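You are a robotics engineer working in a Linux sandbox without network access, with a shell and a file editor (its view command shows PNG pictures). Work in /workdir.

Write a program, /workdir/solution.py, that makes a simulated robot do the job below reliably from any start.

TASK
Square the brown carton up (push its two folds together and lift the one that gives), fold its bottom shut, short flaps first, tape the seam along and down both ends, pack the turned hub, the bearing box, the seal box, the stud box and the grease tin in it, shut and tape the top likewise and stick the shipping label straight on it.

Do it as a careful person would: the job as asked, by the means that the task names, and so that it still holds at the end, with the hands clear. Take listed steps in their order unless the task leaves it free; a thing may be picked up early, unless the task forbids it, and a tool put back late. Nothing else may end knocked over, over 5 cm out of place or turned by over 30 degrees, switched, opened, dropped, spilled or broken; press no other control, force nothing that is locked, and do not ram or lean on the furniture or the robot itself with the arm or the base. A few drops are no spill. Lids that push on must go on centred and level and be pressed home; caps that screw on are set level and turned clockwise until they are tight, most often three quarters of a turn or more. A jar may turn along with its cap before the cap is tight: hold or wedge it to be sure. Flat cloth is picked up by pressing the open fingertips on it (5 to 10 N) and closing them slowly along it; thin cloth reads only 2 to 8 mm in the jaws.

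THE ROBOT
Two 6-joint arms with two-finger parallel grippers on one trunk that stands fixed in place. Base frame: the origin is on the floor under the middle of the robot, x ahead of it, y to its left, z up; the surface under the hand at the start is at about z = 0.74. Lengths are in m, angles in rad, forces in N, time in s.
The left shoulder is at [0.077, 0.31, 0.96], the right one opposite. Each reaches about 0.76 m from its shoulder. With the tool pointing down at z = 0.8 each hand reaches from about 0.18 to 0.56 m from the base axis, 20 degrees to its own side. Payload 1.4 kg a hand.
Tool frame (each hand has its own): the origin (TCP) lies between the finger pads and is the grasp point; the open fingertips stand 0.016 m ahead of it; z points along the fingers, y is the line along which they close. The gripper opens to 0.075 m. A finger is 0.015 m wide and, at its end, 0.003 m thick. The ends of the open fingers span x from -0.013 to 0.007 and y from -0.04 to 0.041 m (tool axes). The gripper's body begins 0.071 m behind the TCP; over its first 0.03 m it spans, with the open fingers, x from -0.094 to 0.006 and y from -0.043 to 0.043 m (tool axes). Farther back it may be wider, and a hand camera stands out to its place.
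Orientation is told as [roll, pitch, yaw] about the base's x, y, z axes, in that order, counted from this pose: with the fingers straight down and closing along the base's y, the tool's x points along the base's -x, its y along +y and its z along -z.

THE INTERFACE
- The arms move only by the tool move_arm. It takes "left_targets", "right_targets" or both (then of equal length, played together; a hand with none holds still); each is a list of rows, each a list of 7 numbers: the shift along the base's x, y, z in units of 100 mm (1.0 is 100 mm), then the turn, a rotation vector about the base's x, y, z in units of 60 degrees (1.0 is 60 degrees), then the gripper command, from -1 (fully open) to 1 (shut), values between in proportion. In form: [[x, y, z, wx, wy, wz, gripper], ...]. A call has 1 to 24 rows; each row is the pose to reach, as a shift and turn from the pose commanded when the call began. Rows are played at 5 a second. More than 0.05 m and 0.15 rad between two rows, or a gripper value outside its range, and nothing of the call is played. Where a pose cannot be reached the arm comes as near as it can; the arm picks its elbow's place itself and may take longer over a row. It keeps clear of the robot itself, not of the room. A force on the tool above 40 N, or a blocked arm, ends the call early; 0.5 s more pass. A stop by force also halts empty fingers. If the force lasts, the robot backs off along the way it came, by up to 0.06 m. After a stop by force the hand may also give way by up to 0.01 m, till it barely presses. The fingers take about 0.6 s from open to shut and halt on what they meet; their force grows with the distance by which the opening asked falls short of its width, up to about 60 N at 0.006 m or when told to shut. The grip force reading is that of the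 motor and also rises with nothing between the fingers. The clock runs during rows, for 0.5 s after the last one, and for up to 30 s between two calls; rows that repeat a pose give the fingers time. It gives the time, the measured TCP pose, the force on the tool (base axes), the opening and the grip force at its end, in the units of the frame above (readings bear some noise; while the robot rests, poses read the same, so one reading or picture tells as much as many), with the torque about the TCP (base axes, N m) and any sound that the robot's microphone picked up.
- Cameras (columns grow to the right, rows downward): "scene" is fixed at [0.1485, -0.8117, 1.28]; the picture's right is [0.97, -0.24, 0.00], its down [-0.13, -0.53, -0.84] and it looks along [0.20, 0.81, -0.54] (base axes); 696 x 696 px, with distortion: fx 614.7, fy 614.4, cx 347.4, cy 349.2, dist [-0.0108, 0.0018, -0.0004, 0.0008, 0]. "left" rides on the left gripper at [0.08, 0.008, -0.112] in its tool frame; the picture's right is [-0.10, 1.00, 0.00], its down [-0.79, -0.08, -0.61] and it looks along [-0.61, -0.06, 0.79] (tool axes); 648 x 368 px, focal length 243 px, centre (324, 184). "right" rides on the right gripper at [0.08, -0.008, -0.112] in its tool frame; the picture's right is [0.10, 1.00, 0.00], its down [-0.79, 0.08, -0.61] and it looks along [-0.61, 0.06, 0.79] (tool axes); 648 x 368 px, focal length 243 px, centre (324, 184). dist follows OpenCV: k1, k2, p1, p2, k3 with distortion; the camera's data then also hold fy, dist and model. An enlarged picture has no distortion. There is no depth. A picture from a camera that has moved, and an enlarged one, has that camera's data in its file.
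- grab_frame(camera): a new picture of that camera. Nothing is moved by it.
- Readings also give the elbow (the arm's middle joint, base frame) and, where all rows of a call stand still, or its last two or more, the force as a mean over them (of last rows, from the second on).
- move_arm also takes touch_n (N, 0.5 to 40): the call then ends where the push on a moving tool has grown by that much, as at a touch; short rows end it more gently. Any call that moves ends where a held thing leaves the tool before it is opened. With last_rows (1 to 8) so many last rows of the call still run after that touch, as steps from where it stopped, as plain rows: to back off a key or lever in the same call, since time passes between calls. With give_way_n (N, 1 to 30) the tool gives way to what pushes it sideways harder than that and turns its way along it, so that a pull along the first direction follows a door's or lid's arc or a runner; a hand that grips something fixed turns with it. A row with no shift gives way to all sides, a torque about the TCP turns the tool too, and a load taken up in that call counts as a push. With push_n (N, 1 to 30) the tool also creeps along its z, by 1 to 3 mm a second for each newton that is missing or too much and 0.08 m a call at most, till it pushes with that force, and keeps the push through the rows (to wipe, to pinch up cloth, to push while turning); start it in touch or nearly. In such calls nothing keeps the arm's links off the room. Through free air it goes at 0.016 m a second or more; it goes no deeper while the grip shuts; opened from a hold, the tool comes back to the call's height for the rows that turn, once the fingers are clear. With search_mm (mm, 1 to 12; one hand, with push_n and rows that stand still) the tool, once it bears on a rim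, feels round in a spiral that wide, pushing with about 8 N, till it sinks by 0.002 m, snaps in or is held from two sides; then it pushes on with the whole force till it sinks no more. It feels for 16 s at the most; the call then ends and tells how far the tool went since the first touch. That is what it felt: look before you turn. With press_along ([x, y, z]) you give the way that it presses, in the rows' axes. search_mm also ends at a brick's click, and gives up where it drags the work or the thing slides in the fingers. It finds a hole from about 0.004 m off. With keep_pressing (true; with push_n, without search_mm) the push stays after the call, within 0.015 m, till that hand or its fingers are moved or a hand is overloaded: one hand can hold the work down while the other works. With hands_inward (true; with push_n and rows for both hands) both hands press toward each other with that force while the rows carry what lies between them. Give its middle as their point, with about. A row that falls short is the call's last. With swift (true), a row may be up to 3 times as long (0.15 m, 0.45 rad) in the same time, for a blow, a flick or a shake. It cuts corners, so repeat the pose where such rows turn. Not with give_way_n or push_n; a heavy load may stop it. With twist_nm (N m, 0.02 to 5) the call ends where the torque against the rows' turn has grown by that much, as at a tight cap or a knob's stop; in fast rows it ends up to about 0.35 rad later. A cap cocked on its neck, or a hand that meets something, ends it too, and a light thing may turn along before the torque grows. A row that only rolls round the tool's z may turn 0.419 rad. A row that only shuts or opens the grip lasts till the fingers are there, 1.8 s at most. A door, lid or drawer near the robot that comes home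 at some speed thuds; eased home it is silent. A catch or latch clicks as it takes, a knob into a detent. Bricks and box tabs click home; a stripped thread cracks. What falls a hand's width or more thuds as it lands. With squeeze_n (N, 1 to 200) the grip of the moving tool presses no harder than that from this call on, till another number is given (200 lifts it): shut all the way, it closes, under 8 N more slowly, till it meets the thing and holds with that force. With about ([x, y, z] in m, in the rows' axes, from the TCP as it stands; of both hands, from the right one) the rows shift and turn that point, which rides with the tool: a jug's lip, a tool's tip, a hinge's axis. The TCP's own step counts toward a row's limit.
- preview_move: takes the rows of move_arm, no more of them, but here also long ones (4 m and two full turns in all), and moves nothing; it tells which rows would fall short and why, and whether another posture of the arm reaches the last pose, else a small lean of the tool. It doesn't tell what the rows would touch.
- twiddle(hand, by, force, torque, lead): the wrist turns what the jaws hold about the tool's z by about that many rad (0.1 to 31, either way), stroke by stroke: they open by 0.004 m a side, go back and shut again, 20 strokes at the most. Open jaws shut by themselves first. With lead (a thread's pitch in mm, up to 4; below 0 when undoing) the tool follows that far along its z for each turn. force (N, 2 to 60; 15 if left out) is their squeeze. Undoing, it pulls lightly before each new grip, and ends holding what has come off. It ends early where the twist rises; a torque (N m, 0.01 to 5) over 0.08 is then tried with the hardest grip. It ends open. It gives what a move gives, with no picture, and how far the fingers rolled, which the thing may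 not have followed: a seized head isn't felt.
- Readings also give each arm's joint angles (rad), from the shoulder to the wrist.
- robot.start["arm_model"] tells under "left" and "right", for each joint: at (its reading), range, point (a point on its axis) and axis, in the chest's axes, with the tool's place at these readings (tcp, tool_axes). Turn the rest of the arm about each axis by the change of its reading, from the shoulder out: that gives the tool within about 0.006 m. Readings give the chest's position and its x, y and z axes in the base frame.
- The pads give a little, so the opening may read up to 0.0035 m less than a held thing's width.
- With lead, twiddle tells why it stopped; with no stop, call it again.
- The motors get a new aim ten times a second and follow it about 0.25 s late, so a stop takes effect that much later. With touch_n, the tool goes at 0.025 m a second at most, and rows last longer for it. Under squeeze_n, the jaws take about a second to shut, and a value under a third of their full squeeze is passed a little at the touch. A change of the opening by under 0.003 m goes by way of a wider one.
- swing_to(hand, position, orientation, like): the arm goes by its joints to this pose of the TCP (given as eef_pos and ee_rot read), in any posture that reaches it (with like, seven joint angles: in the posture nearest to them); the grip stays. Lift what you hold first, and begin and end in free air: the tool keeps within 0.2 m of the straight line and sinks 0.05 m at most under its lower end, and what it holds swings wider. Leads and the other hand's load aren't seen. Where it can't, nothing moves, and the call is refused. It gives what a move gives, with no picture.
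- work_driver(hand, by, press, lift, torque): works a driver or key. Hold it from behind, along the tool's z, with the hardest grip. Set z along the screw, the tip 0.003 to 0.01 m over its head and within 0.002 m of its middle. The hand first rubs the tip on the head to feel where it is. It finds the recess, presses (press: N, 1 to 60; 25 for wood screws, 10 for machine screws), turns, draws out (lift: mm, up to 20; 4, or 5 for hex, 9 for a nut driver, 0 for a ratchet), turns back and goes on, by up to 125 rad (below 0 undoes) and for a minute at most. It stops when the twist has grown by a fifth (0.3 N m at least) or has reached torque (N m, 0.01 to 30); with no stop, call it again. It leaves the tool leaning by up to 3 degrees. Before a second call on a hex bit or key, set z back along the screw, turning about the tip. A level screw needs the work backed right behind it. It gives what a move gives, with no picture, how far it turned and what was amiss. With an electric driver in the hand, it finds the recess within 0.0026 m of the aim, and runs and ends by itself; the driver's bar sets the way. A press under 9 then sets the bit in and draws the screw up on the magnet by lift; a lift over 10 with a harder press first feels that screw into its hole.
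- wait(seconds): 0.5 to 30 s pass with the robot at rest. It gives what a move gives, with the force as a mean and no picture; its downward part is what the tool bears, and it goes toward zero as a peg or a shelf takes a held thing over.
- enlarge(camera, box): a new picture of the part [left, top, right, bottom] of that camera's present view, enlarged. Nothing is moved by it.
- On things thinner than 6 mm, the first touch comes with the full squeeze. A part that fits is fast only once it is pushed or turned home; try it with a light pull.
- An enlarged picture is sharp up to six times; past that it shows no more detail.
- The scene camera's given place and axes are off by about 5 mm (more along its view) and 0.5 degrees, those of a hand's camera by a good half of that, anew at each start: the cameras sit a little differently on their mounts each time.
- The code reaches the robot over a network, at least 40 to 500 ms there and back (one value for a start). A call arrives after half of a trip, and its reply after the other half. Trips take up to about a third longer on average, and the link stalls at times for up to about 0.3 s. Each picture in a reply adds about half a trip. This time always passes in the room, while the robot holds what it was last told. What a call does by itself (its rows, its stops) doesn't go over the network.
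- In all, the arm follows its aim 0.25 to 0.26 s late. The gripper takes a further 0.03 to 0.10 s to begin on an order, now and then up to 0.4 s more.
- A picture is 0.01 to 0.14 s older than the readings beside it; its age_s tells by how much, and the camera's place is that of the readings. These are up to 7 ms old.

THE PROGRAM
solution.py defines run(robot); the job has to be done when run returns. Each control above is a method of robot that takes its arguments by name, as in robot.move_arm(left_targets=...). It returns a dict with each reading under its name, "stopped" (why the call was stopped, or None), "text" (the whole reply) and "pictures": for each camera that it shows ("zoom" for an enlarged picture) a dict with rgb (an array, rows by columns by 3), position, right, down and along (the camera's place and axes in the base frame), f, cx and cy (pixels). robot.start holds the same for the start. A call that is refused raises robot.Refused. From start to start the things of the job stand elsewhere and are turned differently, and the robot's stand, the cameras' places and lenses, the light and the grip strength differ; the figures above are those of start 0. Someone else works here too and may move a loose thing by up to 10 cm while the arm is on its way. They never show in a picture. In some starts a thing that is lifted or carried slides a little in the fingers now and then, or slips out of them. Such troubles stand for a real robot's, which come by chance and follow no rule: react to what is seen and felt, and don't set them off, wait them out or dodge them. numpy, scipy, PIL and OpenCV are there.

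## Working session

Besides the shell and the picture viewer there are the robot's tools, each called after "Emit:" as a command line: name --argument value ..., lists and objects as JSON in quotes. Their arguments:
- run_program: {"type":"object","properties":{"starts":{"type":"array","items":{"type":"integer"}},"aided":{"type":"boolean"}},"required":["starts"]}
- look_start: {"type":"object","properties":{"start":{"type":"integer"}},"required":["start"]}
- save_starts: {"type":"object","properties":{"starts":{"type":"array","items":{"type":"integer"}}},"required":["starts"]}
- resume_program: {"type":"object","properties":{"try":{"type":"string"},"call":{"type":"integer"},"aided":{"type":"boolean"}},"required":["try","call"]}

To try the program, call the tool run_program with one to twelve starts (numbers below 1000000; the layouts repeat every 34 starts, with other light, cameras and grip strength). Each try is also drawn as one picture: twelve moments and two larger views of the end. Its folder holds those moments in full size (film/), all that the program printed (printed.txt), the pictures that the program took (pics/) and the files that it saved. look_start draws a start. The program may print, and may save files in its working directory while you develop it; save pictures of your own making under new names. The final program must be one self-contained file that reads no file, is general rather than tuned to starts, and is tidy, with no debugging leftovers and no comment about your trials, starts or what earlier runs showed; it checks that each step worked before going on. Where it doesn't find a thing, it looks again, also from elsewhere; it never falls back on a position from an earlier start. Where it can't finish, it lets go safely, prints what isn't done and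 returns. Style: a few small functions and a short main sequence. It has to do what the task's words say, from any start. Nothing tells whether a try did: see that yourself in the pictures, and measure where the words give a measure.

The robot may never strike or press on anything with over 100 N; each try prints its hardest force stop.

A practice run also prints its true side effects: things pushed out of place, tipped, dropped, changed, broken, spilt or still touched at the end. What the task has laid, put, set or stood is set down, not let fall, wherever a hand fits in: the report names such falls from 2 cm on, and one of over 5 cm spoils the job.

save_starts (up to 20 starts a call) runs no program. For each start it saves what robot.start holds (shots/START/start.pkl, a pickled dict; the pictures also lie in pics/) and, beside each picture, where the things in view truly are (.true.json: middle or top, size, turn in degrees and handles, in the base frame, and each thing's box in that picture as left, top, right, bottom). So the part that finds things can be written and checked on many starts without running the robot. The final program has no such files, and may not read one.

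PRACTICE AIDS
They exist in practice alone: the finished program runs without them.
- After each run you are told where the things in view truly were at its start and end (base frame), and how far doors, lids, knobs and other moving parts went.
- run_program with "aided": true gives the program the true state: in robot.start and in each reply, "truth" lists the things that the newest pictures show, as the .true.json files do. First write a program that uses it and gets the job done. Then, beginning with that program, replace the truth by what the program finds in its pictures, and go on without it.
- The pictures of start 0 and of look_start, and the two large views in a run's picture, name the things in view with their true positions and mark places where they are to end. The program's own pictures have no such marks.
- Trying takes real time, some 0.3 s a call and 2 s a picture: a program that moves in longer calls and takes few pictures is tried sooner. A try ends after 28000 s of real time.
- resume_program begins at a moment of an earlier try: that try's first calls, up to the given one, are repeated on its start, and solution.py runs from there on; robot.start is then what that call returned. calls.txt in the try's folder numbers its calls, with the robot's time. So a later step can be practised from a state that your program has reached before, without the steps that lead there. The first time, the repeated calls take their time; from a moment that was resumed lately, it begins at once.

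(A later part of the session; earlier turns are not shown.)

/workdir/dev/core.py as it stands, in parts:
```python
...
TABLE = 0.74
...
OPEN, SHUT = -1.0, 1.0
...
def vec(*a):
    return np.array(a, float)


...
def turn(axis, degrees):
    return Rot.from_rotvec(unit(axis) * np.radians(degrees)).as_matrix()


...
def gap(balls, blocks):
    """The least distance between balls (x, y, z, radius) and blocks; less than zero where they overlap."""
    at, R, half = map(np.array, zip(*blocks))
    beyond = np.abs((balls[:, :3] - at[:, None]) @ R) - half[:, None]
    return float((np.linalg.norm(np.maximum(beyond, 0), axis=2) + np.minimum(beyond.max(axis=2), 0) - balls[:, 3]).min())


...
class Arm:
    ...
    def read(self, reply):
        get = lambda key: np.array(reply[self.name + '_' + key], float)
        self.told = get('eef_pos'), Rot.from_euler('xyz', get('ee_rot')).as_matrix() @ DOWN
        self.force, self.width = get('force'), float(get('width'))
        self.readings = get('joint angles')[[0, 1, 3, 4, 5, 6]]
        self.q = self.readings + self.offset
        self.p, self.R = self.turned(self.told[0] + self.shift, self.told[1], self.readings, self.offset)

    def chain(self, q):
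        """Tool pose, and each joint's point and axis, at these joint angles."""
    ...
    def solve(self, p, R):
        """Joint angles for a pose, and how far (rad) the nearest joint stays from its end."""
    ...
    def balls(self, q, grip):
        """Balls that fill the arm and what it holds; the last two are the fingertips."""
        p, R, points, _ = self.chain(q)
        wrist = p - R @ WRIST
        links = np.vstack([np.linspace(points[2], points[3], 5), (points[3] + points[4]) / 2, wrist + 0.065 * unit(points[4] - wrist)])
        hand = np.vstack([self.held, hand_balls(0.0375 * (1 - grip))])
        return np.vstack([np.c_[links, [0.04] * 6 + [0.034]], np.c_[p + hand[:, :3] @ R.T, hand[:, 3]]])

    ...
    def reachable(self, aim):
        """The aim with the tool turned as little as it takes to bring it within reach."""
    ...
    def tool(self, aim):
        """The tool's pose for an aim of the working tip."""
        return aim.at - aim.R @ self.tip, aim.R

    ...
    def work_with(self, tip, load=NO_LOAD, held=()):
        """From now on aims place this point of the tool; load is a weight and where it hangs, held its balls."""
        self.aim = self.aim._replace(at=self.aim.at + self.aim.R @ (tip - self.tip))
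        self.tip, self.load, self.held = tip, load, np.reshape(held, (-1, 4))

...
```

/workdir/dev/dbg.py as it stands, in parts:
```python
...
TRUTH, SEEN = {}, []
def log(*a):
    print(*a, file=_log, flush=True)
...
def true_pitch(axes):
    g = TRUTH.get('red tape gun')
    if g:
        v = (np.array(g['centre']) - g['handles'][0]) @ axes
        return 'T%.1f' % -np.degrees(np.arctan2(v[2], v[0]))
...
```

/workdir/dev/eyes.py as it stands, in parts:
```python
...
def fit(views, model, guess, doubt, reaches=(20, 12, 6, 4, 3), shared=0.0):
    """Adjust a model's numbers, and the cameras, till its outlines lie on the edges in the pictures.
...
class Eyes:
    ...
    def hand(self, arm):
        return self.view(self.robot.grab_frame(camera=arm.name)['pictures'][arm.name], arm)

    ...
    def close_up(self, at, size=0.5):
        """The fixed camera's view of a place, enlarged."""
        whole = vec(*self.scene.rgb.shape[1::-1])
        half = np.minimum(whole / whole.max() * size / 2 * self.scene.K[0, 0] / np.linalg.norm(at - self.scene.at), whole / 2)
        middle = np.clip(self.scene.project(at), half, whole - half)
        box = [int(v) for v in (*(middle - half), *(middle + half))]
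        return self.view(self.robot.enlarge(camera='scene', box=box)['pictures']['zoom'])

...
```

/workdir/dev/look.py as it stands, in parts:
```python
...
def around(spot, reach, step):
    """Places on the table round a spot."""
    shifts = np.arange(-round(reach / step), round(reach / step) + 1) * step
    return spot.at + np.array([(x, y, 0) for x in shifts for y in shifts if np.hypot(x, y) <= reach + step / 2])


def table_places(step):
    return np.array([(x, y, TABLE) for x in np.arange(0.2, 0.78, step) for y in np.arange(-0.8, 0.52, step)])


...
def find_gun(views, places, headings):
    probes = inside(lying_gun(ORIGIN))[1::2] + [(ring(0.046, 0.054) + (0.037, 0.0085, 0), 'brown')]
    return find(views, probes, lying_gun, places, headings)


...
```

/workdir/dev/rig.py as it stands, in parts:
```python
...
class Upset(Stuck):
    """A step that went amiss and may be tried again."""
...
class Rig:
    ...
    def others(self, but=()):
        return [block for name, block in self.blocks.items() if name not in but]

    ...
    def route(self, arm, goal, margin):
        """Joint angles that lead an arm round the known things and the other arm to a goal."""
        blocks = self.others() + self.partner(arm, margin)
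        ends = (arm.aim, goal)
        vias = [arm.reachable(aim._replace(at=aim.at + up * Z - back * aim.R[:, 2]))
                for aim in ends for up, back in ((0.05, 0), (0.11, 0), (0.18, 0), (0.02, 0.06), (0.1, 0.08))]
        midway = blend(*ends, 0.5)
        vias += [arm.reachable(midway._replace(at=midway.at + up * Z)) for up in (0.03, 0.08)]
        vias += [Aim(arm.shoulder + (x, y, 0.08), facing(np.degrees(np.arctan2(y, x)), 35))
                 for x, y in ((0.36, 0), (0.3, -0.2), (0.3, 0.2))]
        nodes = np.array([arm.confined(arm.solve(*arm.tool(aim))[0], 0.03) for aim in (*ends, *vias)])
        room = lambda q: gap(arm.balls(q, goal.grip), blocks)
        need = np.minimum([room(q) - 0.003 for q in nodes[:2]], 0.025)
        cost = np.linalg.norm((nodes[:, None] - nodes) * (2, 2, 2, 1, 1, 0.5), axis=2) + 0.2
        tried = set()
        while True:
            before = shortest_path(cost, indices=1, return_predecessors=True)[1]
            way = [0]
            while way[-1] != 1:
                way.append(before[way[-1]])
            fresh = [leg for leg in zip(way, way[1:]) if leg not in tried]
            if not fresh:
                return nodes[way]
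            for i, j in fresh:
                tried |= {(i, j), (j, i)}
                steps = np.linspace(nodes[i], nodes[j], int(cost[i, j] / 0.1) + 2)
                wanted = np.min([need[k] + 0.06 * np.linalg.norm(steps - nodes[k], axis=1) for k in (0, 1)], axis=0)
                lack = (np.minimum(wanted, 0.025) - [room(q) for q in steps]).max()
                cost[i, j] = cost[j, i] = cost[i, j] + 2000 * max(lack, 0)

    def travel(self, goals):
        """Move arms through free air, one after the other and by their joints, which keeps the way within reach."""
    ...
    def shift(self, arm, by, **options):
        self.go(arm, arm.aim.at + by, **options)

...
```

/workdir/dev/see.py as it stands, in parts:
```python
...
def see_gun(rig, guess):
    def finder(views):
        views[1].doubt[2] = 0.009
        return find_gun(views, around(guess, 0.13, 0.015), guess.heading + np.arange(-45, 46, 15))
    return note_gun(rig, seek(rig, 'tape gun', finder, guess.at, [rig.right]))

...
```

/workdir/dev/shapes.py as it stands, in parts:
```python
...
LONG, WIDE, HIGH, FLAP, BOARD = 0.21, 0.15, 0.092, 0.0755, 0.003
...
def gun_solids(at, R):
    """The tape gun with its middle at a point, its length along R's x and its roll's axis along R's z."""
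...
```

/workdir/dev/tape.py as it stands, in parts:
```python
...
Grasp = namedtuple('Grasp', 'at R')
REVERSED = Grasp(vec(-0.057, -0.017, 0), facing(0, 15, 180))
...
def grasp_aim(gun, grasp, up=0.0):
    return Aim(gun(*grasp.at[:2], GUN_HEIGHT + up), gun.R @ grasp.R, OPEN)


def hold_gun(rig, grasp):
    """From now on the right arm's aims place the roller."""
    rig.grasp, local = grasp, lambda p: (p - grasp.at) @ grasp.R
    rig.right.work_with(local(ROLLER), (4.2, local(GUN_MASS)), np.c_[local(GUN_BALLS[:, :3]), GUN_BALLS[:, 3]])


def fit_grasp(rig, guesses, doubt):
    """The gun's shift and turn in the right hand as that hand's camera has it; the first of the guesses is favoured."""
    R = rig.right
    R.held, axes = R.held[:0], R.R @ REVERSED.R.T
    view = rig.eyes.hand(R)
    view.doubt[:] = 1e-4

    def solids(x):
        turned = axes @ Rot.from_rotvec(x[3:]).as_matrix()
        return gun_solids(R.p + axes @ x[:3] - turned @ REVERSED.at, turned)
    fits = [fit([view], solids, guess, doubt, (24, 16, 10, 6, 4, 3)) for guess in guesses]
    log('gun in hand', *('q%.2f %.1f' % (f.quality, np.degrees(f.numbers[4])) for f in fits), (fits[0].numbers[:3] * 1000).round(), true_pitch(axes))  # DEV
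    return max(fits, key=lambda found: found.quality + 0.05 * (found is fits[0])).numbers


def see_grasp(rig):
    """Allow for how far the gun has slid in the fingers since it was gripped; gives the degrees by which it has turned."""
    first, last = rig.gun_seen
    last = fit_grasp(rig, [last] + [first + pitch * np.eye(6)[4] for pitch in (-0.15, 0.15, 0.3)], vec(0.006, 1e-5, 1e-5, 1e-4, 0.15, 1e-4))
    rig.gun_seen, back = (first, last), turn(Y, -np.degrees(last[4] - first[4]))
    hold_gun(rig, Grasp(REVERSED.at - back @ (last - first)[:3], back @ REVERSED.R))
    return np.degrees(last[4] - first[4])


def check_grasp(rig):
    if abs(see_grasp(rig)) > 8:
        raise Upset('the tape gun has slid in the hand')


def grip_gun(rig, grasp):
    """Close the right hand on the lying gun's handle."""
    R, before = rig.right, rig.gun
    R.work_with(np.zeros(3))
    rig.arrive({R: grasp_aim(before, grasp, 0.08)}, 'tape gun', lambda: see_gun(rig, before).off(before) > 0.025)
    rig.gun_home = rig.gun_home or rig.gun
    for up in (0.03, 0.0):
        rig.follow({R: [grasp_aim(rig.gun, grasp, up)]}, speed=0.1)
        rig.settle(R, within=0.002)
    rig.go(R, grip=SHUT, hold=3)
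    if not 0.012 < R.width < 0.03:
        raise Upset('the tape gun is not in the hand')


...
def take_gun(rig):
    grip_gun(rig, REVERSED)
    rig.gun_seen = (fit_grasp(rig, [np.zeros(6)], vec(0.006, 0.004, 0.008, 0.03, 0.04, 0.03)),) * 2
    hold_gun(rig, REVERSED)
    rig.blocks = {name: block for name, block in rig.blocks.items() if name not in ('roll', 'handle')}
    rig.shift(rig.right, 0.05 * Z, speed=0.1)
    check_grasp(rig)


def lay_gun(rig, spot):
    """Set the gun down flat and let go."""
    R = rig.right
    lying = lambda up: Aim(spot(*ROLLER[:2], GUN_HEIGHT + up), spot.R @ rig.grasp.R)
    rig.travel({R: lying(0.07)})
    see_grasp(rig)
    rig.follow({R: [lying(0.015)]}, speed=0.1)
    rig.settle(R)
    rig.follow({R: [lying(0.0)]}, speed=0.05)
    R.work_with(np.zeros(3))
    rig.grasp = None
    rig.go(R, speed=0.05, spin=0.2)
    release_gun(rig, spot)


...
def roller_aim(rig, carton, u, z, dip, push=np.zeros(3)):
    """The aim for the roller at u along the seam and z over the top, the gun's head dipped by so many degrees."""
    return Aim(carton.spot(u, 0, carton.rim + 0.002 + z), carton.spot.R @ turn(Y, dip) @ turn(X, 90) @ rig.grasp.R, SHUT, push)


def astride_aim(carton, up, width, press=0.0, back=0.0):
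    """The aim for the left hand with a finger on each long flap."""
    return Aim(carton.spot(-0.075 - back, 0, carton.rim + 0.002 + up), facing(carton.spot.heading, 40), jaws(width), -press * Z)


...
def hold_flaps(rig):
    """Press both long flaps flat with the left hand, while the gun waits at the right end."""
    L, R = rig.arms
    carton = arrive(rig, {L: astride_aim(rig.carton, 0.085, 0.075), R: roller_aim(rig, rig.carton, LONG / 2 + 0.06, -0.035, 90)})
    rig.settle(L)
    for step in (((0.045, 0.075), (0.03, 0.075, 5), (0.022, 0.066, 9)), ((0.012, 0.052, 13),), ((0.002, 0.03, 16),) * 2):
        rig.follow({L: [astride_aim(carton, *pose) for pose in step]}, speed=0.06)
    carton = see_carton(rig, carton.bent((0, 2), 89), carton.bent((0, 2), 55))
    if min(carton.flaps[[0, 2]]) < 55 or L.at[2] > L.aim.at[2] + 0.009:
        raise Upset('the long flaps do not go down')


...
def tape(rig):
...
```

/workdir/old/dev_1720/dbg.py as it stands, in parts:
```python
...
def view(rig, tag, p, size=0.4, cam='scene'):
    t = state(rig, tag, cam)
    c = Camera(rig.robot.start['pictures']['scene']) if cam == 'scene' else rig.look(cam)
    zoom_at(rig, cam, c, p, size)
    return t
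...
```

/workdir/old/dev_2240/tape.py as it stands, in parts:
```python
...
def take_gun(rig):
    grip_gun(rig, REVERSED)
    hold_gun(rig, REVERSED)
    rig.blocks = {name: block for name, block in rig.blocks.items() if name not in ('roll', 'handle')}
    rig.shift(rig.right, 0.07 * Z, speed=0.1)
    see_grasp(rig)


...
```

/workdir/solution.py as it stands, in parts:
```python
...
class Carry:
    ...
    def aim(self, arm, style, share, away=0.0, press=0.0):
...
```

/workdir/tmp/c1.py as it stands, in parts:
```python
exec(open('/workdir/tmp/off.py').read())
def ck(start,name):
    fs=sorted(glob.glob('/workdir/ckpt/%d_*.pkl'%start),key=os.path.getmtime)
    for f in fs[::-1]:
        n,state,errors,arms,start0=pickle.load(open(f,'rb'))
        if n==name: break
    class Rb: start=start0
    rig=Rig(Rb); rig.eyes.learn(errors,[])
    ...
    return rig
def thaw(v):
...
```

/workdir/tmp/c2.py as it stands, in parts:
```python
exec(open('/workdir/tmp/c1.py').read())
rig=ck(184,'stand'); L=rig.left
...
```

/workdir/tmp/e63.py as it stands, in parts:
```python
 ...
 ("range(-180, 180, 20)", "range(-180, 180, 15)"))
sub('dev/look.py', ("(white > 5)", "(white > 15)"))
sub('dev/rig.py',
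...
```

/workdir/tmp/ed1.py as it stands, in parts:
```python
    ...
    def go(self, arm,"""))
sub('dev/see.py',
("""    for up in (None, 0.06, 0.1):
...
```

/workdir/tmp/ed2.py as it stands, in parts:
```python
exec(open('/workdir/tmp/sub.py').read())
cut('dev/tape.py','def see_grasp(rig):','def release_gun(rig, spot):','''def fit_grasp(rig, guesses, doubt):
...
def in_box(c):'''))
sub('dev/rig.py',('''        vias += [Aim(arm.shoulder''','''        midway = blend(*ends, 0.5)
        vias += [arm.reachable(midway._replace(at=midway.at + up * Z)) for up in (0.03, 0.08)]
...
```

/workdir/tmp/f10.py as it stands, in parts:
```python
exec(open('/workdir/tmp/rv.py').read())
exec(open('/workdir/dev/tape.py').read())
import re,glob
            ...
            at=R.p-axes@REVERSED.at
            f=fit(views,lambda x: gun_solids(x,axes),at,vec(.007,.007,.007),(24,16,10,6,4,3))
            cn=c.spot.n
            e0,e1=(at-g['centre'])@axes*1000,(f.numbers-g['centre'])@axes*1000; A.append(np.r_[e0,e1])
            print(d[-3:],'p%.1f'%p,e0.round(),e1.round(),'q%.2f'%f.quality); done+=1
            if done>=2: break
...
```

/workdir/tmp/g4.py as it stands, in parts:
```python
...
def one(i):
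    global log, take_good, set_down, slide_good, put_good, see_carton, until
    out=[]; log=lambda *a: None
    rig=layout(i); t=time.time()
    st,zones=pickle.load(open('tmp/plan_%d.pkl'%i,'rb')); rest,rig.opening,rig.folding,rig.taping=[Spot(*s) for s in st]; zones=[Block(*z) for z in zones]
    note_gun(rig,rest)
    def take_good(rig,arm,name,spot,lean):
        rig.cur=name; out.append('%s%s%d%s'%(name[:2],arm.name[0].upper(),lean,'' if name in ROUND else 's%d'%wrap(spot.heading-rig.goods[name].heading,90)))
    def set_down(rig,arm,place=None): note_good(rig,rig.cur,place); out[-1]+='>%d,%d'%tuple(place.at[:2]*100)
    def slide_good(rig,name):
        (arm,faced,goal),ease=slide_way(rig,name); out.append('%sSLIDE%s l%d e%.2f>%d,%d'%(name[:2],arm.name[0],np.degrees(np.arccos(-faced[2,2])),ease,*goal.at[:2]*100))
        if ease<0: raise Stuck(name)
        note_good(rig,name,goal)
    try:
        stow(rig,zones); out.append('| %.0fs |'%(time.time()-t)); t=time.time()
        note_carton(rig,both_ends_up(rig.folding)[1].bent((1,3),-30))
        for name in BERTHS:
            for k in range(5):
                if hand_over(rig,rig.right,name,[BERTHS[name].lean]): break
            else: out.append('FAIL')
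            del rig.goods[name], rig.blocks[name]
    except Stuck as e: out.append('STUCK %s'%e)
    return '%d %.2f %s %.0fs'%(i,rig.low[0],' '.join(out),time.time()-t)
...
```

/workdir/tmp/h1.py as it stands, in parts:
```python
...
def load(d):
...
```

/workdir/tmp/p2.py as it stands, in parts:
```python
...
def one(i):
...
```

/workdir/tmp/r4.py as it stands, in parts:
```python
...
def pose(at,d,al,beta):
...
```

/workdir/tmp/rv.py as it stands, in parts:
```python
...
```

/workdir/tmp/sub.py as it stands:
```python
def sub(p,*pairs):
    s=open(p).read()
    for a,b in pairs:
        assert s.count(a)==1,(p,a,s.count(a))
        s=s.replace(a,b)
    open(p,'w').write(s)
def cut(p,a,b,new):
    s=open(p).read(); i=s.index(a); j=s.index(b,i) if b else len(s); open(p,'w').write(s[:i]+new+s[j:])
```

```bash
cd /workdir; export OMP_NUM_THREADS=1; python3 - <<'E'
s=open('tmp/f10.py').read()
s=s.replace("            f=fit(views,lambda x: gun_solids(x,axes),at,vec(.007,.007,.007),(24,16,10,6,4,3))\n","""            pose=lambda x:(R.p + axes @ (x[:3] - Rot.from_rotvec(x[3:]).apply(REVERSED.at)), axes @ Rot.from_rotvec(x[3:]).as_matrix())
            if len(sys.argv)>2: views=views[:2]
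            f=fit(views,lambda x: gun_solids(*pose(x)),vec(.005,0,.005,0,0,0),vec(0.01, 0.005, 0.01, 0.04, 0.08, 0.04),(24,16,10,6,4,3)); x=f.numbers; f=f._replace(numbers=pose(x)[0])
""").replace("'q%.2f'%f.quality","'q%.2f'%f.quality,np.degrees(x[3:]).round(1),'dip %.1f'%(np.degrees(np.arctan2(v[1],v[0]))-10.2)")
open('tmp/f11.py','w').write(s)
E
(timeout 500 python3 tmp/f11.py '06[234]_*' > tmp/a.txt 2>&1 &  timeout 500 python3 tmp/f11.py '06[234]_*' 1 > tmp/b.txt 2>&1; wait); paste tmp/a.txt tmp/b.txt | cut -c1-200
```

```text
102 p0.3 [ -9.  -3. -14.] [-6.  1. -8.] q0.41 [ 1.  -2.8  1.8] dip -0.1	102 p0.3 [ -9.  -3. -14.] [-0.  4. -6.] q0.42 [0.4 0.7 1.3] dip -0.1
102 p0.6 [ -9.  -4. -12.] [-8.  1. -5.] q0.35 [ 0.4 -2.9  0.3] dip -0.3	102 p0.6 [ -9.  -4. -12.] [-3.  5. -4.] q0.43 [-0.7 -0.6 -1.6] dip -0.3
104 p-0.1 [-6.  5. -8.] [-2.  5. -4.] q0.48 [ 1.4 -2.7  0.2] dip -1.3	104 p-0.1 [-6.  5. -8.] [ 1.  4. -9.] q0.44 [ 0.1 -0.2  0.7] dip -1.3
104 p0.3 [-8.  4. -7.] [-5.  3. -3.] q0.46 [ 0.5  1.5 -0.2] dip -0.7	104 p0.3 [-8.  4. -7.] [ 0.  3. -8.] q0.42 [0.4 0.8 1. ] dip -0.7
108 p0.6 [-7.  6. -5.] [-3.  6.  3.] q0.49 [ 1.7 -0.6  0.7] dip -0.3	108 p0.6 [-7.  6. -5.] [-2.  7.  2.] q0.44 [0.9 0.  0.4] dip -0.3
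119 p0.7 [ -5.   0. -11.] [-1.  1. -5.] q0.41 [ 1.1 -3.   1.8] dip -0.8	119 p0.7 [ -5.   0. -11.] [ 2.  3. -5.] q0.37 [0.1 1.9 1.1] dip -0.8
139 p0.4 [-3.  3. -5.] [-3.  5. -4.] q0.54 [ 2.1 -1.4  0.6] dip -0.1	139 p0.4 [-3.  3. -5.] [-2.  6. -5.] q0.46 [ 1.9 -1.   0.4] dip -0.1
144 p0.6 [-9.  2. -9.] [-1.  5. -3.] q0.45 [ 1.7 -3.3  1.8] dip -0.8	144 p0.6 [-9.  2. -9.] [ 1.  7. -6.] q0.47 [0.3 0.  0.7] dip -0.8
171 p0.5 [ -8.   2. -10.] [-3.  4. -3.] q0.50 [ 0.3 -4.3  1.3] dip -0.3	171 p0.5 [ -8.   2. -10.] [ 1.  5. -6.] q0.46 [-0.7  0.6  1.4] dip -0.3
171 p0.3 [ -7.   2. -10.] [-5.  4. -4.] q0.48 [ 0.8 -0.6  1.6] dip 0.2	171 p0.3 [ -7.   2. -10.] [ 1.  4. -7.] q0.45 [-1.6 -2.3  2.5] dip 0.2
175 p2.2 [-4. -0. -9.] [-0.  1. -2.] q0.46 [ 0.4 -2.2  1.8] dip 0.1	175 p2.2 [-4. -0. -9.] [ 1.  3. -6.] q0.42 [-1.4  0.8  0.7] dip 0.1
181 p0.4 [-3.  5. -2.] [-2.  3.  2.] q0.55 [-1.  -0.3  1.1] dip -0.3	181 p0.4 [-3.  5. -2.] [ 0.  2. -2.] q0.55 [-1.6  0.5  0.9] dip -0.3
181 p-0.1 [-3.  6. -2.] [-2.  4.  3.] q0.63 [-0.5 -0.4 -1. ] dip -0.2	181 p-0.1 [-3.  6. -2.] [-1.  4.  1.] q0.60 [-0.4 -0.5 -1.1] dip -0.2
183 p0.7 [-3.  3. -3.] [-2.  3.  1.] q0.51 [-1.3  1.8  1.5] dip -0.5	183 p0.7 [-3.  3. -3.] [-3.  0. -0.] q0.45 [-1.1  2.7  0.2] dip -0.5
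185 p0.2 [-18.  -3.  -9.] [-8. -1. 12.] q0.41 [ 0.2 -2.6  1.1] dip 0.1	185 p0.2 [-18.  -3.  -9.] [  2.  -0. -10.] q0.45 [-0.5  0.8  1. ] dip 0.1
185 p0.1 [-13.  -3. -15.] [-8. -0.  9.] q0.39 [ 0.1 -3.   1.8] dip 0.6	185 p0.1 [-13.  -3. -15.] [  2.   1. -11.] q0.45 [0.4 0.1 1. ] dip 0.6
189 p0.6 [-4.  3. -3.] [-2.  5.  3.] q0.54 [ 1.5 -2.6  1.6] dip -0.0	189 p0.6 [-4.  3. -3.] [1. 7. 0.] q0.50 [-1.3  0.7  1.4] dip -0.0
189 p0.4 [-5.  3. -4.] [-2.  5.  3.] q0.55 [ 1.6 -2.8  1.4] dip -0.2	189 p0.4 [-5.  3. -4.] [-0.  6.  1.] q0.51 [-0.4  1.4  1.4] dip -0.2
190 p-0.1 [-6.  8. -2.] [-5.  8.  3.] q0.42 [ 2.  -1.9  0.8] dip -1.2	190 p-0.1 [-6.  8. -2.] [-1.  8.  0.] q0.42 [0.  0.6 1.2] dip -1.2
193 p0.7 [-14.  -2.  -9.] [-6.  1.  9.] q0.34 [ 0.2 -1.2  4.3] dip -0.4	193 p0.7 [-14.  -2.  -9.] [ 2.  4. -8.] q0.42 [-0.4  1.2  0.6] dip -0.4
[-7.2  1.8 -7.5 -3.6  3.3  0.3] [4.1 3.4 3.9 2.4 2.2 5.2]	[-7.2  1.8 -7.5  0.1  4.2 -4.4] [4.1 3.4 3.9 1.6 2.3 3.9]
```

```bash
cd /workdir; export OMP_NUM_THREADS=1; sed -e 's/f=fit(views,lambda x: gun_solids(x,axes),at,vec(.007,.007,.007)/f=fit(views[:2],lambda x: gun_solids(x,axes),at+axes@vec(.006,0,.006),vec(.005,.005,.005)/' -e "s/'q%.2f'%f.quality/'q%.2f'%f.quality,(((c.spot(0,.0735) if c.flaps[4]>45 else c.spot(0,-.0735))-recs[i+2][-1]['brown carton']['centre'])@axes*1000).round() if 'brown carton' in recs[i+2][-1] else ''/" tmp/f10.py > tmp/f12.py; timeout 500 python3 tmp/f12.py '06[234]_*'
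```

```text
102 p0.3 [ -9.  -3. -14.] [-0.  5. -7.] q0.37 [121.   7.  10.]
102 p0.6 [ -9.  -4. -12.] [ 0.  4. -3.] q0.37 [46.  3.  7.]
104 p-0.1 [-6.  5. -8.] [ 1.  5. -8.] q0.45 [121.   5.   6.]
104 p0.3 [-8.  4. -7.] [-0.  4. -7.] q0.41 [121.   4.   8.]
108 p0.6 [-7.  6. -5.] [-2.  7.  1.] q0.43 [121.   7.  -4.]
119 p0.7 [ -5.   0. -11.] [ 3.  3. -6.] q0.37 [121.   6.   7.]
139 p0.4 [-3.  3. -5.] [-1.  5. -5.] q0.42 [121.   9.  -3.]
144 p0.6 [-9.  2. -9.] [ 1.  7. -5.] q0.45 [121.  11.   5.]
171 p0.5 [ -8.   2. -10.] [ 0.  6. -6.] q0.45 [120.  13.   7.]
171 p0.3 [ -7.   2. -10.] [ 1.  5. -6.] q0.37 [120.  12.   8.]
175 p2.2 [-4. -0. -9.] [ 1.  3. -5.] q0.38 [121.   8.   8.]
181 p0.4 [-3.  5. -2.] [-0.  3. -0.] q0.50 [120.   9.  12.]
181 p-0.1 [-3.  6. -2.] [-1.  3.  2.] q0.52 [46.  4. 12.]
183 p0.7 [-3.  3. -3.] [-4.  0. -1.] q0.39 [121.   6.   1.]
185 p0.2 [-18.  -3.  -9.] [ 0. -0. -9.] q0.44 [121.   8.   7.]
185 p0.1 [-13.  -3. -15.] [  2.   1. -11.] q0.45 [120.   7.  12.]
189 p0.6 [-4.  3. -3.] [0. 7. 0.] q0.52 [120.  13.  10.]
189 p0.4 [-5.  3. -4.] [-0.  7.  1.] q0.49 [120.  12.  10.]
190 p-0.1 [-6.  8. -2.] [-1.  8. -0.] q0.40 [120.  14.  11.]
193 p0.7 [-14.  -2.  -9.] [ 1.  4. -7.] q0.45 [121.   8.   5.]
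[-7.2  1.8 -7.5  0.   4.4 -4.1] [4.1 3.4 3.9 1.3 2.3 3.6]
```

```bash
cd /workdir; cat > tmp/ed3.py <<'E'
exec(open('/workdir/tmp/sub.py').read())
cut('dev/tape.py','def fit_grasp(rig, guesses, doubt):','def grip_gun(rig, grasp):','''def fit_grasp(rig, guesses, doubt):
    """The gun's shift and turn in the right hand as that hand's camera has it; the first of the guesses is favoured."""
    R = rig.right
    held, R.held, axes = R.held, R.held[:0], R.R @ REVERSED.R.T
    view, R.held = rig.eyes.hand(R), held
    view.doubt[:] = 1e-4

    def solids(x):
        turned = axes @ Rot.from_rotvec(x[3:]).as_matrix()
        return gun_solids(R.p + axes @ x[:3] - turned @ REVERSED.at, turned)
    fits = [fit([view], solids, guess, doubt, (24, 16, 10, 6, 4, 3)) for guess in guesses]
    log('gun in hand', *('q%.2f %.1f' % (f.quality, np.degrees(f.numbers[4])) for f in fits), (fits[0].numbers[:3] * 1000).round(), true_pitch(axes))  # DEV
    return max(fits, key=lambda found: found.quality + 0.05 * (found is fits[0])).numbers


def gun_droop(rig, most=90):
    """By how many degrees the gun has turned in the fingers since it was gripped."""
    first, last = rig.gun_seen
    last = fit_grasp(rig, [last] + [first + droop * np.eye(6)[4] for droop in (-0.15, 0.15, 0.3)], vec(0.006, 1e-5, 1e-5, 1e-4, 0.15, 1e-4))
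    rig.gun_seen, droop = (first, last), np.degrees(last[4] - first[4])
    if abs(droop) > most:
        raise Upset('the tape gun has slid in the hand')
    return droop


def see_grasp(rig, droop):
    """Measure where the drooping gun is from the hand."""
    R, faced = rig.right, turn(Y, -droop) @ REVERSED.R
    R.held, axes = R.held[:0], R.R @ faced.T
    at = R.p - axes @ (REVERSED.at - (0.006, 0, 0.008))
    found = fit([rig.eyes.close_up(at, 0.4), rig.eyes.hand(rig.left)], lambda x: gun_solids(x, axes), at, np.full(3, 0.005), (24, 16, 10, 6, 4, 3))
    at = found.numbers if found.quality > 0.25 else at
    log('gun at q%.2f %.1f' % (found.quality, droop), ((R.p - at) @ axes - REVERSED.at) * 1000, 'err', TRUTH.get('red tape gun') and ((at - TRUTH['red tape gun']['centre']) @ axes * 1000).round())  # DEV
    hold_gun(rig, Grasp((R.p - at) @ axes, faced))


''')
sub('dev/tape.py',('''    rig.shift(rig.right, 0.05 * Z, speed=0.1)
    check_grasp(rig)
''','''    rig.shift(rig.right, 0.07 * Z, speed=0.1)
    gun_droop(rig, 8)
'''),('''speed=0.06)
    check_grasp(rig)
''','''speed=0.06)
    see_grasp(rig, gun_droop(rig, 8))
'''),('''    rig.travel({R: lying(0.07)})
    see_grasp(rig)
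''','''    rig.travel({R: lying(0.07)})
    see_grasp(rig, gun_droop(rig))
'''))
sub('dev/see.py',('''        return find_gun(views, around(guess, 0.13, 0.015), guess.heading + np.arange(-45, 46, 15))
''','''        if len(views) > 3:
            return find_gun(views, table_places(0.02), range(-180, 180, 15))
        return find_gun(views, around(guess, 0.13, 0.015), guess.heading + np.arange(-45, 46, 15))
'''))
sub('dev/look.py',('np.arange(-0.8, 0.52, step)','np.arange(-0.84, 0.52, step)'))
E
python3 tmp/ed3.py; grep -n "TRUTH.clear\|def call" -A1 dev/dbg.py | head; grep -n "left the\|left the tool\|slip" runs/064_start188/trace.txt | head; grep -n "" runs/064_start188/trace.txt | sed -n '/gun in hand/,$p' | cut -c1-170 | head -40
```

```text
24:        def call(**k):
25-            r = getattr(self.r, name)(**k); self.t = r.get('time', self.t)
26:            if name in ('move_arm',): TRUTH.clear()
27-            for t in r.get('truth') or []: TRUTH[t['name'].replace('brown carton ', '')] = t
378:R t567 at 553,-332,1031 e 9,-31,22 d 28,23,-29 F -1,1,-1 w0.0 c160/49 stopped in row 19 (right hand): the held thing left the tool; the commanded pose is now the measured one heard:thud
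380:note tape the seam stopped in row 19 (right hand): the held thing left the tool; the commanded pose is now the measured one
377:gun in hand q0.57 [ 2.189 -0.879  5.902] [ 0.556 -2.445  1.875] err [-1. -5.  6.]
378:R t567 at 553,-332,1031 e 9,-31,22 d 28,23,-29 F -1,1,-1 w0.0 c160/49 stopped in row 19 (right hand): the held thing left the tool; the commanded pose is now the meas
379:R t568 at 553,-332,1029 e 0,0,0 d 0,0,0 F 1,0,1 w0.0 c5/0 
380:note tape the seam stopped in row 19 (right hand): the held thing left the tool; the commanded pose is now the measured one
381:L t569 at 363,358,1018 e 1,-1,0 d 0,0,0 F 0,1,1 w74.8 c4/1 
382:R t570 at 601,-520,1080 e 0,0,-1 d 0,0,0 F 2,0,2 w0.0 c5/0 
383:carton q 0.78
384:## 356 0.463,-0.172,-37 w86 [43 90 49 90] err -2,5,-0 bbf=53 fbf=48 rbf=90
385:R t578 at 373,-741,851 e 4,0,3 d -1,0,0 F -2,4,1 w75.1 c8/1 
386:find [  0.269  -0.724 -31.081] score 0.05 q 0.00
387:find [  0.269  -0.694 -31.081] score 0.05 q 0.00
388:find [  0.284  -0.769 -31.081] score 0.05 q 0.00
389:find [  0.284  -0.679 -31.081] score 0.05 q 0.00
390:R t585 at 328,-568,998 e 1,-2,-3 d 1,0,0 F 0,0,0 w75.1 c5/1 
391:R t588 at 282,-521,1038 e 2,-1,-2 d 0,0,0 F 0,0,1 w75.1 c3/1 
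392:L t590 at 302,219,1048 e 2,-1,-2 d 0,0,0 F 0,0,-1 w74.8 c4/1 
393:R t595 at 379,-422,1011 e -1,-2,1 d 0,0,0 F 1,-1,0 w75.1 c7/1 
394:L t598 at 421,160,1009 e 1,0,-1 d 0,0,0 F 2,0,1 w74.8 c4/1 
395:R t603 at 320,-301,989 e 0,-1,-1 d 0,0,0 F 1,-1,1 w75.1 c4/0 
396:L t606 at 331,19,1006 e 1,-1,-4 d 0,0,0 F 1,0,2 w74.8 c5/1 
397:L t610 at 303,299,1057 e 3,-1,-3 d 0,-1,0 F 2,-1,1 w74.8 c7/0 
398:R t613 at 320,-60,1030 e 0,0,0 d 0,0,0 F -3,-2,-2 w75.1 c4/1 
399:R t617 at 361,-490,1059 e 1,0,-1 d 0,0,0 F -2,2,0 w75.1 c4/0 
400:L t619 at 382,200,1058 e 2,0,-2 d 0,0,0 F 1,0,2 w74.8 c5/1 
401:carton q 0.82
402:## 382 0.464,-0.173,-37 w88 [45 89 52 91] err 2,4,0 bbf=53 fbf=48 lbf=91 lw=88 rbf=90
403:find [ 0.47  -0.826  3.09 ] score 0.06 q 0.01
404:find [  0.495  -0.768 -16.335] score 0.05 q 0.00
405:find [  0.503  -0.739 -31.096] score 0.05 q 0.00
406:find [  0.54   -0.753 -30.442] score 0.05 q 0.00
407:R t625 at 279,-520,1081 e -1,0,1 d 0,0,0 F 0,0,-1 w75.1 c5/1 
408:L t626 at 303,219,1086 e 3,-1,-4 d 1,0,0 F 0,0,0 w74.8 c6/1 
409:R t632 at 379,-420,1052 e -1,0,2 d 0,0,0 F 0,0,1 w75.1 c7/1 
410:L t634 at 421,160,1049 e 1,0,-1 d 0,0,0 F -4,2,-3 w74.8 c4/1 
411:R t639 at 320,-301,1030 e 0,-1,0 d 0,0,0 F 1,-1,1 w75.1 c5/0 
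412:L t642 at 332,19,1049 e 2,-1,-1 d 0,0,0 F -2,3,-2 w74.8 c4/1 
413:L t646 at 303,300,1096 e 3,0,-4 d 0,0,0 F 1,0,3 w74.8 c7/1 
414:R t649 at 321,-61,1069 e 1,-1,-1 d 0,0,0 F 0,-1,0 w75.1 c5/1 
415:R t654 at 361,-490,1097 e 1,0,-3 d 0,1,0 F -1,2,-4 w75.1 c3/0 
416:L t655 at 380,200,1097 e 0,0,-3 d 0,0,0 F -1,2,-2 w74.8 c4/1 
```

```bash
cd /workdir; export OMP_NUM_THREADS=1; cat > tmp/r1.py <<'E'
exec(open('/workdir/tmp/c1.py').read())
for s in map(int,sys.argv[1:]):
    rig=ck(s,'tape'); L,R=rig.arms
    def put(arm,aim):
        arm.aim=aim; arm.q=arm.solve(*arm.tool(aim))[0]; arm.p,arm.R=arm.tool(aim)
    put(L,astride_aim(rig.carton,.085,.075))
    R.work_with(np.zeros(3)); put(R,grasp_aim(rig.gun,REVERSED,.07)._replace(grip=SHUT)); hold_gun(rig,REVERSED)
    rig.blocks={n:b for n,b in rig.blocks.items() if n not in('roll','handle')}
    goal=R.reachable(roller_aim(rig,rig.carton,LONG/2+.06,-.035,90))
    print(s,'gun',rig.gun.at[:2],rig.gun.heading,'carton',rig.carton.spot.at[:2],rig.carton.spot.heading)
    way=rig.route(R,goal,.01)
    for a,b in zip(way,way[1:]):
        print('  leg',b)
        for q in np.linspace(a,b,5):
            p,F=R.chain(q)[:2]; print('     tcp',p,'com',p+F@R.load[1],'roller',p+F@R.tip,'gap %.3f'%gap(R.balls(q,SHUT),rig.others()))
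E
python3 tmp/r1.py 188 181 189
```

```text
188 gun [ 0.422 -0.701] 19.824100259220103 carton [ 0.462 -0.174] -36.83968225510464
  leg [-0.239  0.569  0.554  0.712  0.647 -0.26 ]
     tcp [ 0.375 -0.737  0.838] com [ 0.451 -0.691  0.838] roller [ 0.573 -0.701  0.838] gap 0.068
     tcp [ 0.49  -0.662  0.939] com [ 0.519 -0.579  0.932] roller [ 0.612 -0.503  0.957] gap 0.145
     tcp [ 0.566 -0.556  1.041] com [ 0.547 -0.48   0.998] roller [ 0.566 -0.359  0.998] gap 0.071
     tcp [ 0.602 -0.434  1.143] com [ 0.578 -0.403  1.064] roller [ 0.542 -0.303  1.002] gap 0.032
     tcp [ 0.594 -0.305  1.253] com [ 0.615 -0.315  1.167] roller [ 0.594 -0.273  1.054] gap 0.089
  leg [-0.226  0.627  1.082  0.447  0.488 -0.529]
     tcp [ 0.594 -0.305  1.253] com [ 0.615 -0.315  1.167] roller [ 0.594 -0.273  1.054] gap 0.089
     tcp [ 0.609 -0.304  1.21 ] com [ 0.627 -0.315  1.124] roller [ 0.601 -0.276  1.01 ] gap 0.060
     tcp [ 0.619 -0.302  1.165] com [ 0.635 -0.313  1.078] roller [ 0.604 -0.277  0.965] gap 0.048
     tcp [ 0.623 -0.298  1.119] com [ 0.638 -0.309  1.032] roller [ 0.601 -0.276  0.92 ] gap 0.046
     tcp [ 0.621 -0.293  1.073] com [ 0.635 -0.303  0.986] roller [ 0.594 -0.273  0.874] gap 0.039
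181 gun [ 0.321 -0.718] 21.09330575791107 carton [ 0.458 -0.161] -39.7056646049124
  leg [-0.313  0.497  1.128  0.572  0.458 -0.575]
     tcp [ 0.274 -0.754  0.838] com [ 0.349 -0.707  0.838] roller [ 0.472 -0.714  0.838] gap 0.068
     tcp [ 0.399 -0.684  0.905] com [ 0.422 -0.599  0.899] roller [ 0.511 -0.518  0.922] gap 0.112
     tcp [ 0.489 -0.584  0.969] com [ 0.46  -0.51   0.929] roller [ 0.467 -0.388  0.929] gap 0.086
     tcp [ 0.549 -0.466  1.034] com [ 0.514 -0.44   0.957] roller [ 0.46  -0.348  0.898] gap 0.043
     tcp [ 0.574 -0.333  1.108] com [ 0.587 -0.344  1.021] roller [ 0.548 -0.312  0.91 ] gap 0.042
  leg [-0.2    0.568  1.188  0.33   0.553 -0.449]
     tcp [ 0.574 -0.333  1.108] com [ 0.587 -0.344  1.021] roller [ 0.548 -0.312  0.91 ] gap 0.042
     tcp [ 0.584 -0.323  1.099] com [ 0.597 -0.334  1.012] roller [ 0.558 -0.302  0.901] gap 0.043
     tcp [ 0.594 -0.312  1.09 ] com [ 0.607 -0.323  1.003] roller [ 0.568 -0.291  0.892] gap 0.043
     tcp [ 0.603 -0.3    1.081] com [ 0.616 -0.311  0.994] roller [ 0.577 -0.279  0.883] gap 0.043
     tcp [ 0.611 -0.288  1.073] com [ 0.624 -0.299  0.986] roller [ 0.585 -0.267  0.874] gap 0.042
189 gun [ 0.319 -0.716] 21.53046111432424 carton [ 0.462 -0.186] -37.239000182918815
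  leg [-0.416  0.576  0.66   0.961  0.41  -0.612]
     tcp [ 0.272 -0.753  0.838] com [ 0.347 -0.705  0.838] roller [ 0.469 -0.711  0.838] gap 0.068
     tcp [ 0.394 -0.696  0.926] com [ 0.418 -0.611  0.919] roller [ 0.508 -0.532  0.943] gap 0.133
     tcp [ 0.483 -0.607  1.012] com [ 0.458 -0.533  0.971] roller [ 0.468 -0.411  0.97 ] gap 0.088
     tcp [ 0.542 -0.497  1.099] com [ 0.511 -0.47   1.021] roller [ 0.463 -0.375  0.96 ] gap 0.050
     tcp [ 0.564 -0.37   1.194] com [ 0.58  -0.382  1.107] roller [ 0.547 -0.347  0.995] gap 0.052
  leg [-0.252  0.613  1.103  0.46   0.472 -0.552]
     tcp [ 0.564 -0.37   1.194] com [ 0.58  -0.382  1.107] roller [ 0.547 -0.347  0.995] gap 0.052
     tcp [ 0.583 -0.358  1.166] com [ 0.599 -0.369  1.079] roller [ 0.564 -0.335  0.967] gap 0.048
     tcp [ 0.599 -0.343  1.136] com [ 0.614 -0.353  1.049] roller [ 0.577 -0.321  0.937] gap 0.050
     tcp [ 0.612 -0.325  1.104] com [ 0.626 -0.336  1.018] roller [ 0.587 -0.304  0.906] gap 0.048
     tcp [ 0.62  -0.306  1.073] com [ 0.634 -0.316  0.986] roller [ 0.593 -0.286  0.874] gap 0.042
```

```bash
cd /workdir; export OMP_NUM_THREADS=1; python3 - <<'E'
exec(open('/workdir/tmp/sub.py').read())
sub('dev/rig.py',('''        vias += [arm.reachable(midway._replace(at=midway.at + up * Z)) for up in (0.03, 0.08)]
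''','''        vias += [arm.reachable(aim._replace(at=midway.at + up * Z)) for aim, up in ((midway, 0.02), (midway, 0.07), (goal, 0.01), (arm.aim, 0.01))]
'''),('''axis=2) + 0.2
''','''axis=2) + 0.2
        cost += [2 * arm.load[0] * (arm.chain(q)[0][2] - TABLE) ** 2 for q in nodes]
'''),('''int(cost[i, j] / 0.1) + 2)''','''int(np.linalg.norm(nodes[i] - nodes[j]) / 0.07) + 4)'''),
('''                cost[i, j] = cost[j, i] = cost[i, j] + 2000 * max(lack, 0)
''','''                cost[(i, j), (j, i)] += 2000 * max(lack, 0)
'''))
E
python3 tmp/r1.py 188 181 189 171| cut -c1-120
```

```text
188 gun [ 0.422 -0.701] 19.824100259220103 carton [ 0.462 -0.174] -36.83968225510464
  leg [-0.596  0.845  0.684  0.805  0.405 -0.789]
     tcp [ 0.375 -0.737  0.838] com [ 0.451 -0.691  0.838] roller [ 0.573 -0.701  0.838] gap 0.068
     tcp [ 0.45  -0.68   0.896] com [ 0.475 -0.595  0.895] roller [ 0.566 -0.518  0.923] gap 0.109
     tcp [ 0.503 -0.622  0.949] com [ 0.477 -0.545  0.912] roller [ 0.489 -0.423  0.917] gap 0.106
     tcp [ 0.552 -0.566  1.   ] com [ 0.519 -0.537  0.923] roller [ 0.473 -0.44   0.864] gap 0.104
     tcp [ 0.599 -0.501  1.066] com [ 0.612 -0.519  0.98 ] roller [ 0.583 -0.487  0.866] gap 0.112
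  leg [-0.226  0.627  1.082  0.447  0.488 -0.529]
     tcp [ 0.599 -0.501  1.066] com [ 0.612 -0.519  0.98 ] roller [ 0.583 -0.487  0.866] gap 0.112
     tcp [ 0.613 -0.451  1.068] com [ 0.627 -0.467  0.982] roller [ 0.595 -0.435  0.868] gap 0.114
     tcp [ 0.621 -0.399  1.07 ] com [ 0.635 -0.413  0.984] roller [ 0.6   -0.382  0.87 ] gap 0.109
     tcp [ 0.624 -0.346  1.071] com [ 0.638 -0.358  0.985] roller [ 0.6   -0.328  0.872] gap 0.076
     tcp [ 0.621 -0.293  1.073] com [ 0.635 -0.303  0.986] roller [ 0.594 -0.273  0.874] gap 0.039
181 gun [ 0.321 -0.718] 21.09330575791107 carton [ 0.458 -0.161] -39.7056646049124
  leg [-0.313  0.497  1.128  0.572  0.458 -0.575]
     tcp [ 0.274 -0.754  0.838] com [ 0.349 -0.707  0.838] roller [ 0.472 -0.714  0.838] gap 0.068
     tcp [ 0.399 -0.684  0.905] com [ 0.422 -0.599  0.899] roller [ 0.511 -0.518  0.922] gap 0.112
     tcp [ 0.489 -0.584  0.969] com [ 0.46  -0.51   0.929] roller [ 0.467 -0.388  0.929] gap 0.086
     tcp [ 0.549 -0.466  1.034] com [ 0.514 -0.44   0.957] roller [ 0.46  -0.348  0.898] gap 0.043
     tcp [ 0.574 -0.333  1.108] com [ 0.587 -0.344  1.021] roller [ 0.548 -0.312  0.91 ] gap 0.042
  leg [-0.2    0.568  1.188  0.33   0.553 -0.449]
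     tcp [ 0.574 -0.333  1.108] com [ 0.587 -0.344  1.021] roller [ 0.548 -0.312  0.91 ] gap 0.042
     tcp [ 0.584 -0.323  1.099] com [ 0.597 -0.334  1.012] roller [ 0.558 -0.302  0.901] gap 0.043
     tcp [ 0.594 -0.312  1.09 ] com [ 0.607 -0.323  1.003] roller [ 0.568 -0.291  0.892] gap 0.043
     tcp [ 0.603 -0.3    1.081] com [ 0.616 -0.311  0.994] roller [ 0.577 -0.279  0.883] gap 0.043
     tcp [ 0.611 -0.288  1.073] com [ 0.624 -0.299  0.986] roller [ 0.585 -0.267  0.874] gap 0.042
189 gun [ 0.319 -0.716] 21.53046111432424 carton [ 0.462 -0.186] -37.239000182918815
  leg [-0.684  0.833  0.649  1.187  0.313 -1.125]
     tcp [ 0.272 -0.753  0.838] com [ 0.347 -0.705  0.838] roller [ 0.469 -0.711  0.838] gap 0.068
     tcp [ 0.359 -0.701  0.896] com [ 0.379 -0.614  0.894] roller [ 0.466 -0.532  0.92 ] gap 0.109
     tcp [ 0.426 -0.644  0.947] com [ 0.394 -0.57   0.911] roller [ 0.396 -0.448  0.914] gap 0.112
     tcp [ 0.489 -0.586  0.999] com [ 0.453 -0.56   0.922] roller [ 0.399 -0.468  0.863] gap 0.103
     tcp [ 0.55  -0.514  1.066] com [ 0.563 -0.53   0.979] roller [ 0.531 -0.499  0.866] gap 0.110
  leg [-0.252  0.613  1.103  0.46   0.472 -0.552]
     tcp [ 0.55  -0.514  1.066] com [ 0.563 -0.53   0.979] roller [ 0.531 -0.499  0.866] gap 0.110
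     tcp [ 0.577 -0.468  1.065] com [ 0.589 -0.483  0.978] roller [ 0.554 -0.453  0.865] gap 0.085
     tcp [ 0.598 -0.417  1.066] com [ 0.61  -0.432  0.979] roller [ 0.573 -0.403  0.866] gap 0.065
     tcp [ 0.613 -0.363  1.068] com [ 0.626 -0.376  0.981] roller [ 0.586 -0.347  0.869] gap 0.050
     tcp [ 0.62  -0.306  1.073] com [ 0.634 -0.316  0.986] roller [ 0.593 -0.286  0.874] gap 0.042
171 gun [ 0.327 -0.715] 21.441011370617524 carton [ 0.466 -0.156] -39.08308987186084
  leg [-0.651  0.832  0.659  1.094  0.324 -1.028]
     tcp [ 0.28  -0.752  0.838] com [ 0.355 -0.704  0.838] roller [ 0.477 -0.71   0.838] gap 0.068
     tcp [ 0.368 -0.698  0.896] com [ 0.39  -0.612  0.893] roller [ 0.477 -0.53   0.92 ] gap 0.108
     tcp [ 0.435 -0.639  0.947] com [ 0.404 -0.565  0.911] roller [ 0.409 -0.442  0.914] gap 0.111
     tcp [ 0.497 -0.578  0.999] com [ 0.462 -0.551  0.922] roller [ 0.409 -0.457  0.864] gap 0.103
     tcp [ 0.555 -0.503  1.065] com [ 0.568 -0.519  0.979] roller [ 0.536 -0.486  0.866] gap 0.112
  leg [-0.196  0.592  1.148  0.351  0.547 -0.456]
     tcp [ 0.555 -0.503  1.065] com [ 0.568 -0.519  0.979] roller [ 0.536 -0.486  0.866] gap 0.112
     tcp [ 0.582 -0.453  1.064] com [ 0.594 -0.469  0.978] roller [ 0.558 -0.438  0.865] gap 0.088
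     tcp [ 0.602 -0.399  1.065] com [ 0.614 -0.414  0.978] roller [ 0.576 -0.385  0.866] gap 0.069
     tcp [ 0.615 -0.342  1.068] com [ 0.628 -0.355  0.981] roller [ 0.589 -0.326  0.869] gap 0.056
     tcp [ 0.62  -0.282  1.073] com [ 0.634 -0.292  0.986] roller [ 0.594 -0.261  0.874] gap 0.040
```

```bash
cd /workdir; export OMP_NUM_THREADS=1; python3 - <<'E'
exec(open('/workdir/tmp/sub.py').read())
sub('dev/rig.py',('''        cost = np.linalg.norm((nodes[:, None] - nodes) * (2, 2, 2, 1, 1, 0.5), axis=2) + 0.2
        cost += [''','''        length = np.linalg.norm((nodes[:, None] - nodes) * (2, 2, 2, 1, 1, 0.5), axis=2) + 0.2
        cost = length + ['''),('int(np.linalg.norm(nodes[i] - nodes[j]) / 0.07) + 4)','int(length[i, j] / 0.1) + 2)'))
sub('tmp/g4.py',('slide_good, put_good, see_carton','slide_good, see_carton'))
E
time python3 tmp/p2.py > tmp/p2.txt 2>&1; cat tmp/p2.txt
```

```text
0 .22 .41,-.17,-90 e.02 | .41,-.17,-85 e.06 | .40,-.20,-50 e.04 | 6s
1 .22 .43,-.19,-110 e.07 | .41,-.17,-75 e.06 | .46,-.18,-42 e.06 | 4s
2 .37 .52,-.23,-110 e.03 | .50,-.17,-75 e-.03 | .47,-.20,-42 e-.01 | lab .49,-.14,-42 e.04 30s
3 .32 .47,-.17,-90 e.07 | .45,-.17,-75 e.06 | .46,-.18,-42 e.06 | 2s
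4 .27 .41,-.31,-110 e.01 | .39,-.23,-75 e.06 | .44,-.22,-42 e.06 | 12s
5 .32 .47,-.17,-110 e.07 | .45,-.17,-75 e.06 | .46,-.18,-42 e.06 | 2s
6 .32 .47,-.25,-100 e-.06 | .45,-.17,-75 e.06 | .44,-.14,-42 e.05 | lab .46,-.18,-42 e.06 6s
7 .27 .43,-.17,-90 e.07 | .41,-.17,-75 e.06 | .46,-.18,-42 e.06 | 3s
8 .32 .47,-.23,-110 e.07 | .45,-.17,-75 e.06 | .46,-.18,-42 e.06 | 3s
9 .22 .43,-.23,-100 e.03 | .41,-.17,-85 e.06 | .42,-.12,-42 e.04 | 9s
10 .32 .47,-.21,-90 e.07 | .45,-.17,-75 e.06 | .46,-.18,-42 e.06 | 4s
11 .22 .43,-.17,-90 e.07 | .41,-.17,-75 e.06 | .46,-.18,-42 e.06 | 3s
12 .27 .41,-.17,-80 e.07 | .41,-.17,-75 e.06 | .46,-.18,-42 e.06 | 3s
13 .22 .43,-.17,-90 e.07 | .41,-.17,-75 e.06 | .46,-.18,-42 e.06 | 3s
14 .22 .43,-.17,-90 e.07 | .41,-.17,-75 e.06 | .46,-.18,-42 e.06 | 3s
15 .32 .47,-.17,-100 e.07 | .45,-.17,-75 e.06 | .46,-.18,-42 e.06 | 2s
16 .22 .43,-.17,-90 e.07 | .41,-.17,-75 e.06 | .46,-.18,-42 e.06 | 3s
17 .36 .51,-.19,-100 e.07 | .49,-.17,-75 e.06 | .48,-.16,-42 e-.00 | lab .50,-.10,-42 e.06 6s
18 .32 .51,-.29,-120 e-.03 | .45,-.17,-75 e.06 | .46,-.18,-42 e.06 | 5s
19 .22 .43,-.21,-90 e.07 | .39,-.17,-75 e.06 | .46,-.18,-42 e.06 | 5s
20 .32 .47,-.25,-110 e.04 | .45,-.19,-75 e.06 | .46,-.18,-42 e.06 | 6s
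21 .22 .41,-.27,-120 e.07 | .37,-.25,-75 e.04 | .44,-.18,-42 e.06 | 33s
22 .32 .47,-.31,-110 e-.09 | .45,-.21,-75 e.04 | .46,-.18,-42 e.06 | 12s
23 .27 .43,-.19,-100 e.07 | .41,-.17,-75 e.06 | .46,-.18,-42 e.06 | 3s
24 .32 .51,-.31,-120 e-.03 | .45,-.23,-75 e.03 | .46,-.18,-42 e.06 | 16s
25 .27 .43,-.17,-90 e.07 | .41,-.17,-75 e.06 | .46,-.18,-42 e.06 | 3s
26 .27 .43,-.17,-90 e.07 | .41,-.17,-75 e.06 | .46,-.18,-42 e.06 | 3s
27 .27 .43,-.17,-80 e.07 | .41,-.17,-75 e.06 | .46,-.18,-42 e.06 | 2s
28 .32 .47,-.19,-90 e.07 | .45,-.17,-75 e.06 | .46,-.18,-42 e.06 | 2s
29 .32 .47,-.17,-90 e.07 | .45,-.17,-75 e.06 | .46,-.18,-42 e.06 | 2s
30 .32 .47,-.17,-90 e.07 | .45,-.17,-75 e.06 | .46,-.18,-42 e.06 | 2s
31 .27 .43,-.17,-90 e.07 | .41,-.17,-75 e.06 | .46,-.18,-42 e.06 | 3s
32 .27 .43,-.23,-110 e.07 | .41,-.17,-75 e.06 | .46,-.18,-42 e.06 | 5s
33 .27 .43,-.17,-90 e.07 | .41,-.17,-75 e.06 | .46,-.18,-42 e.06 | 2s
real	1m43.879s
user	3m24.053s
sys	0m0.342s
```

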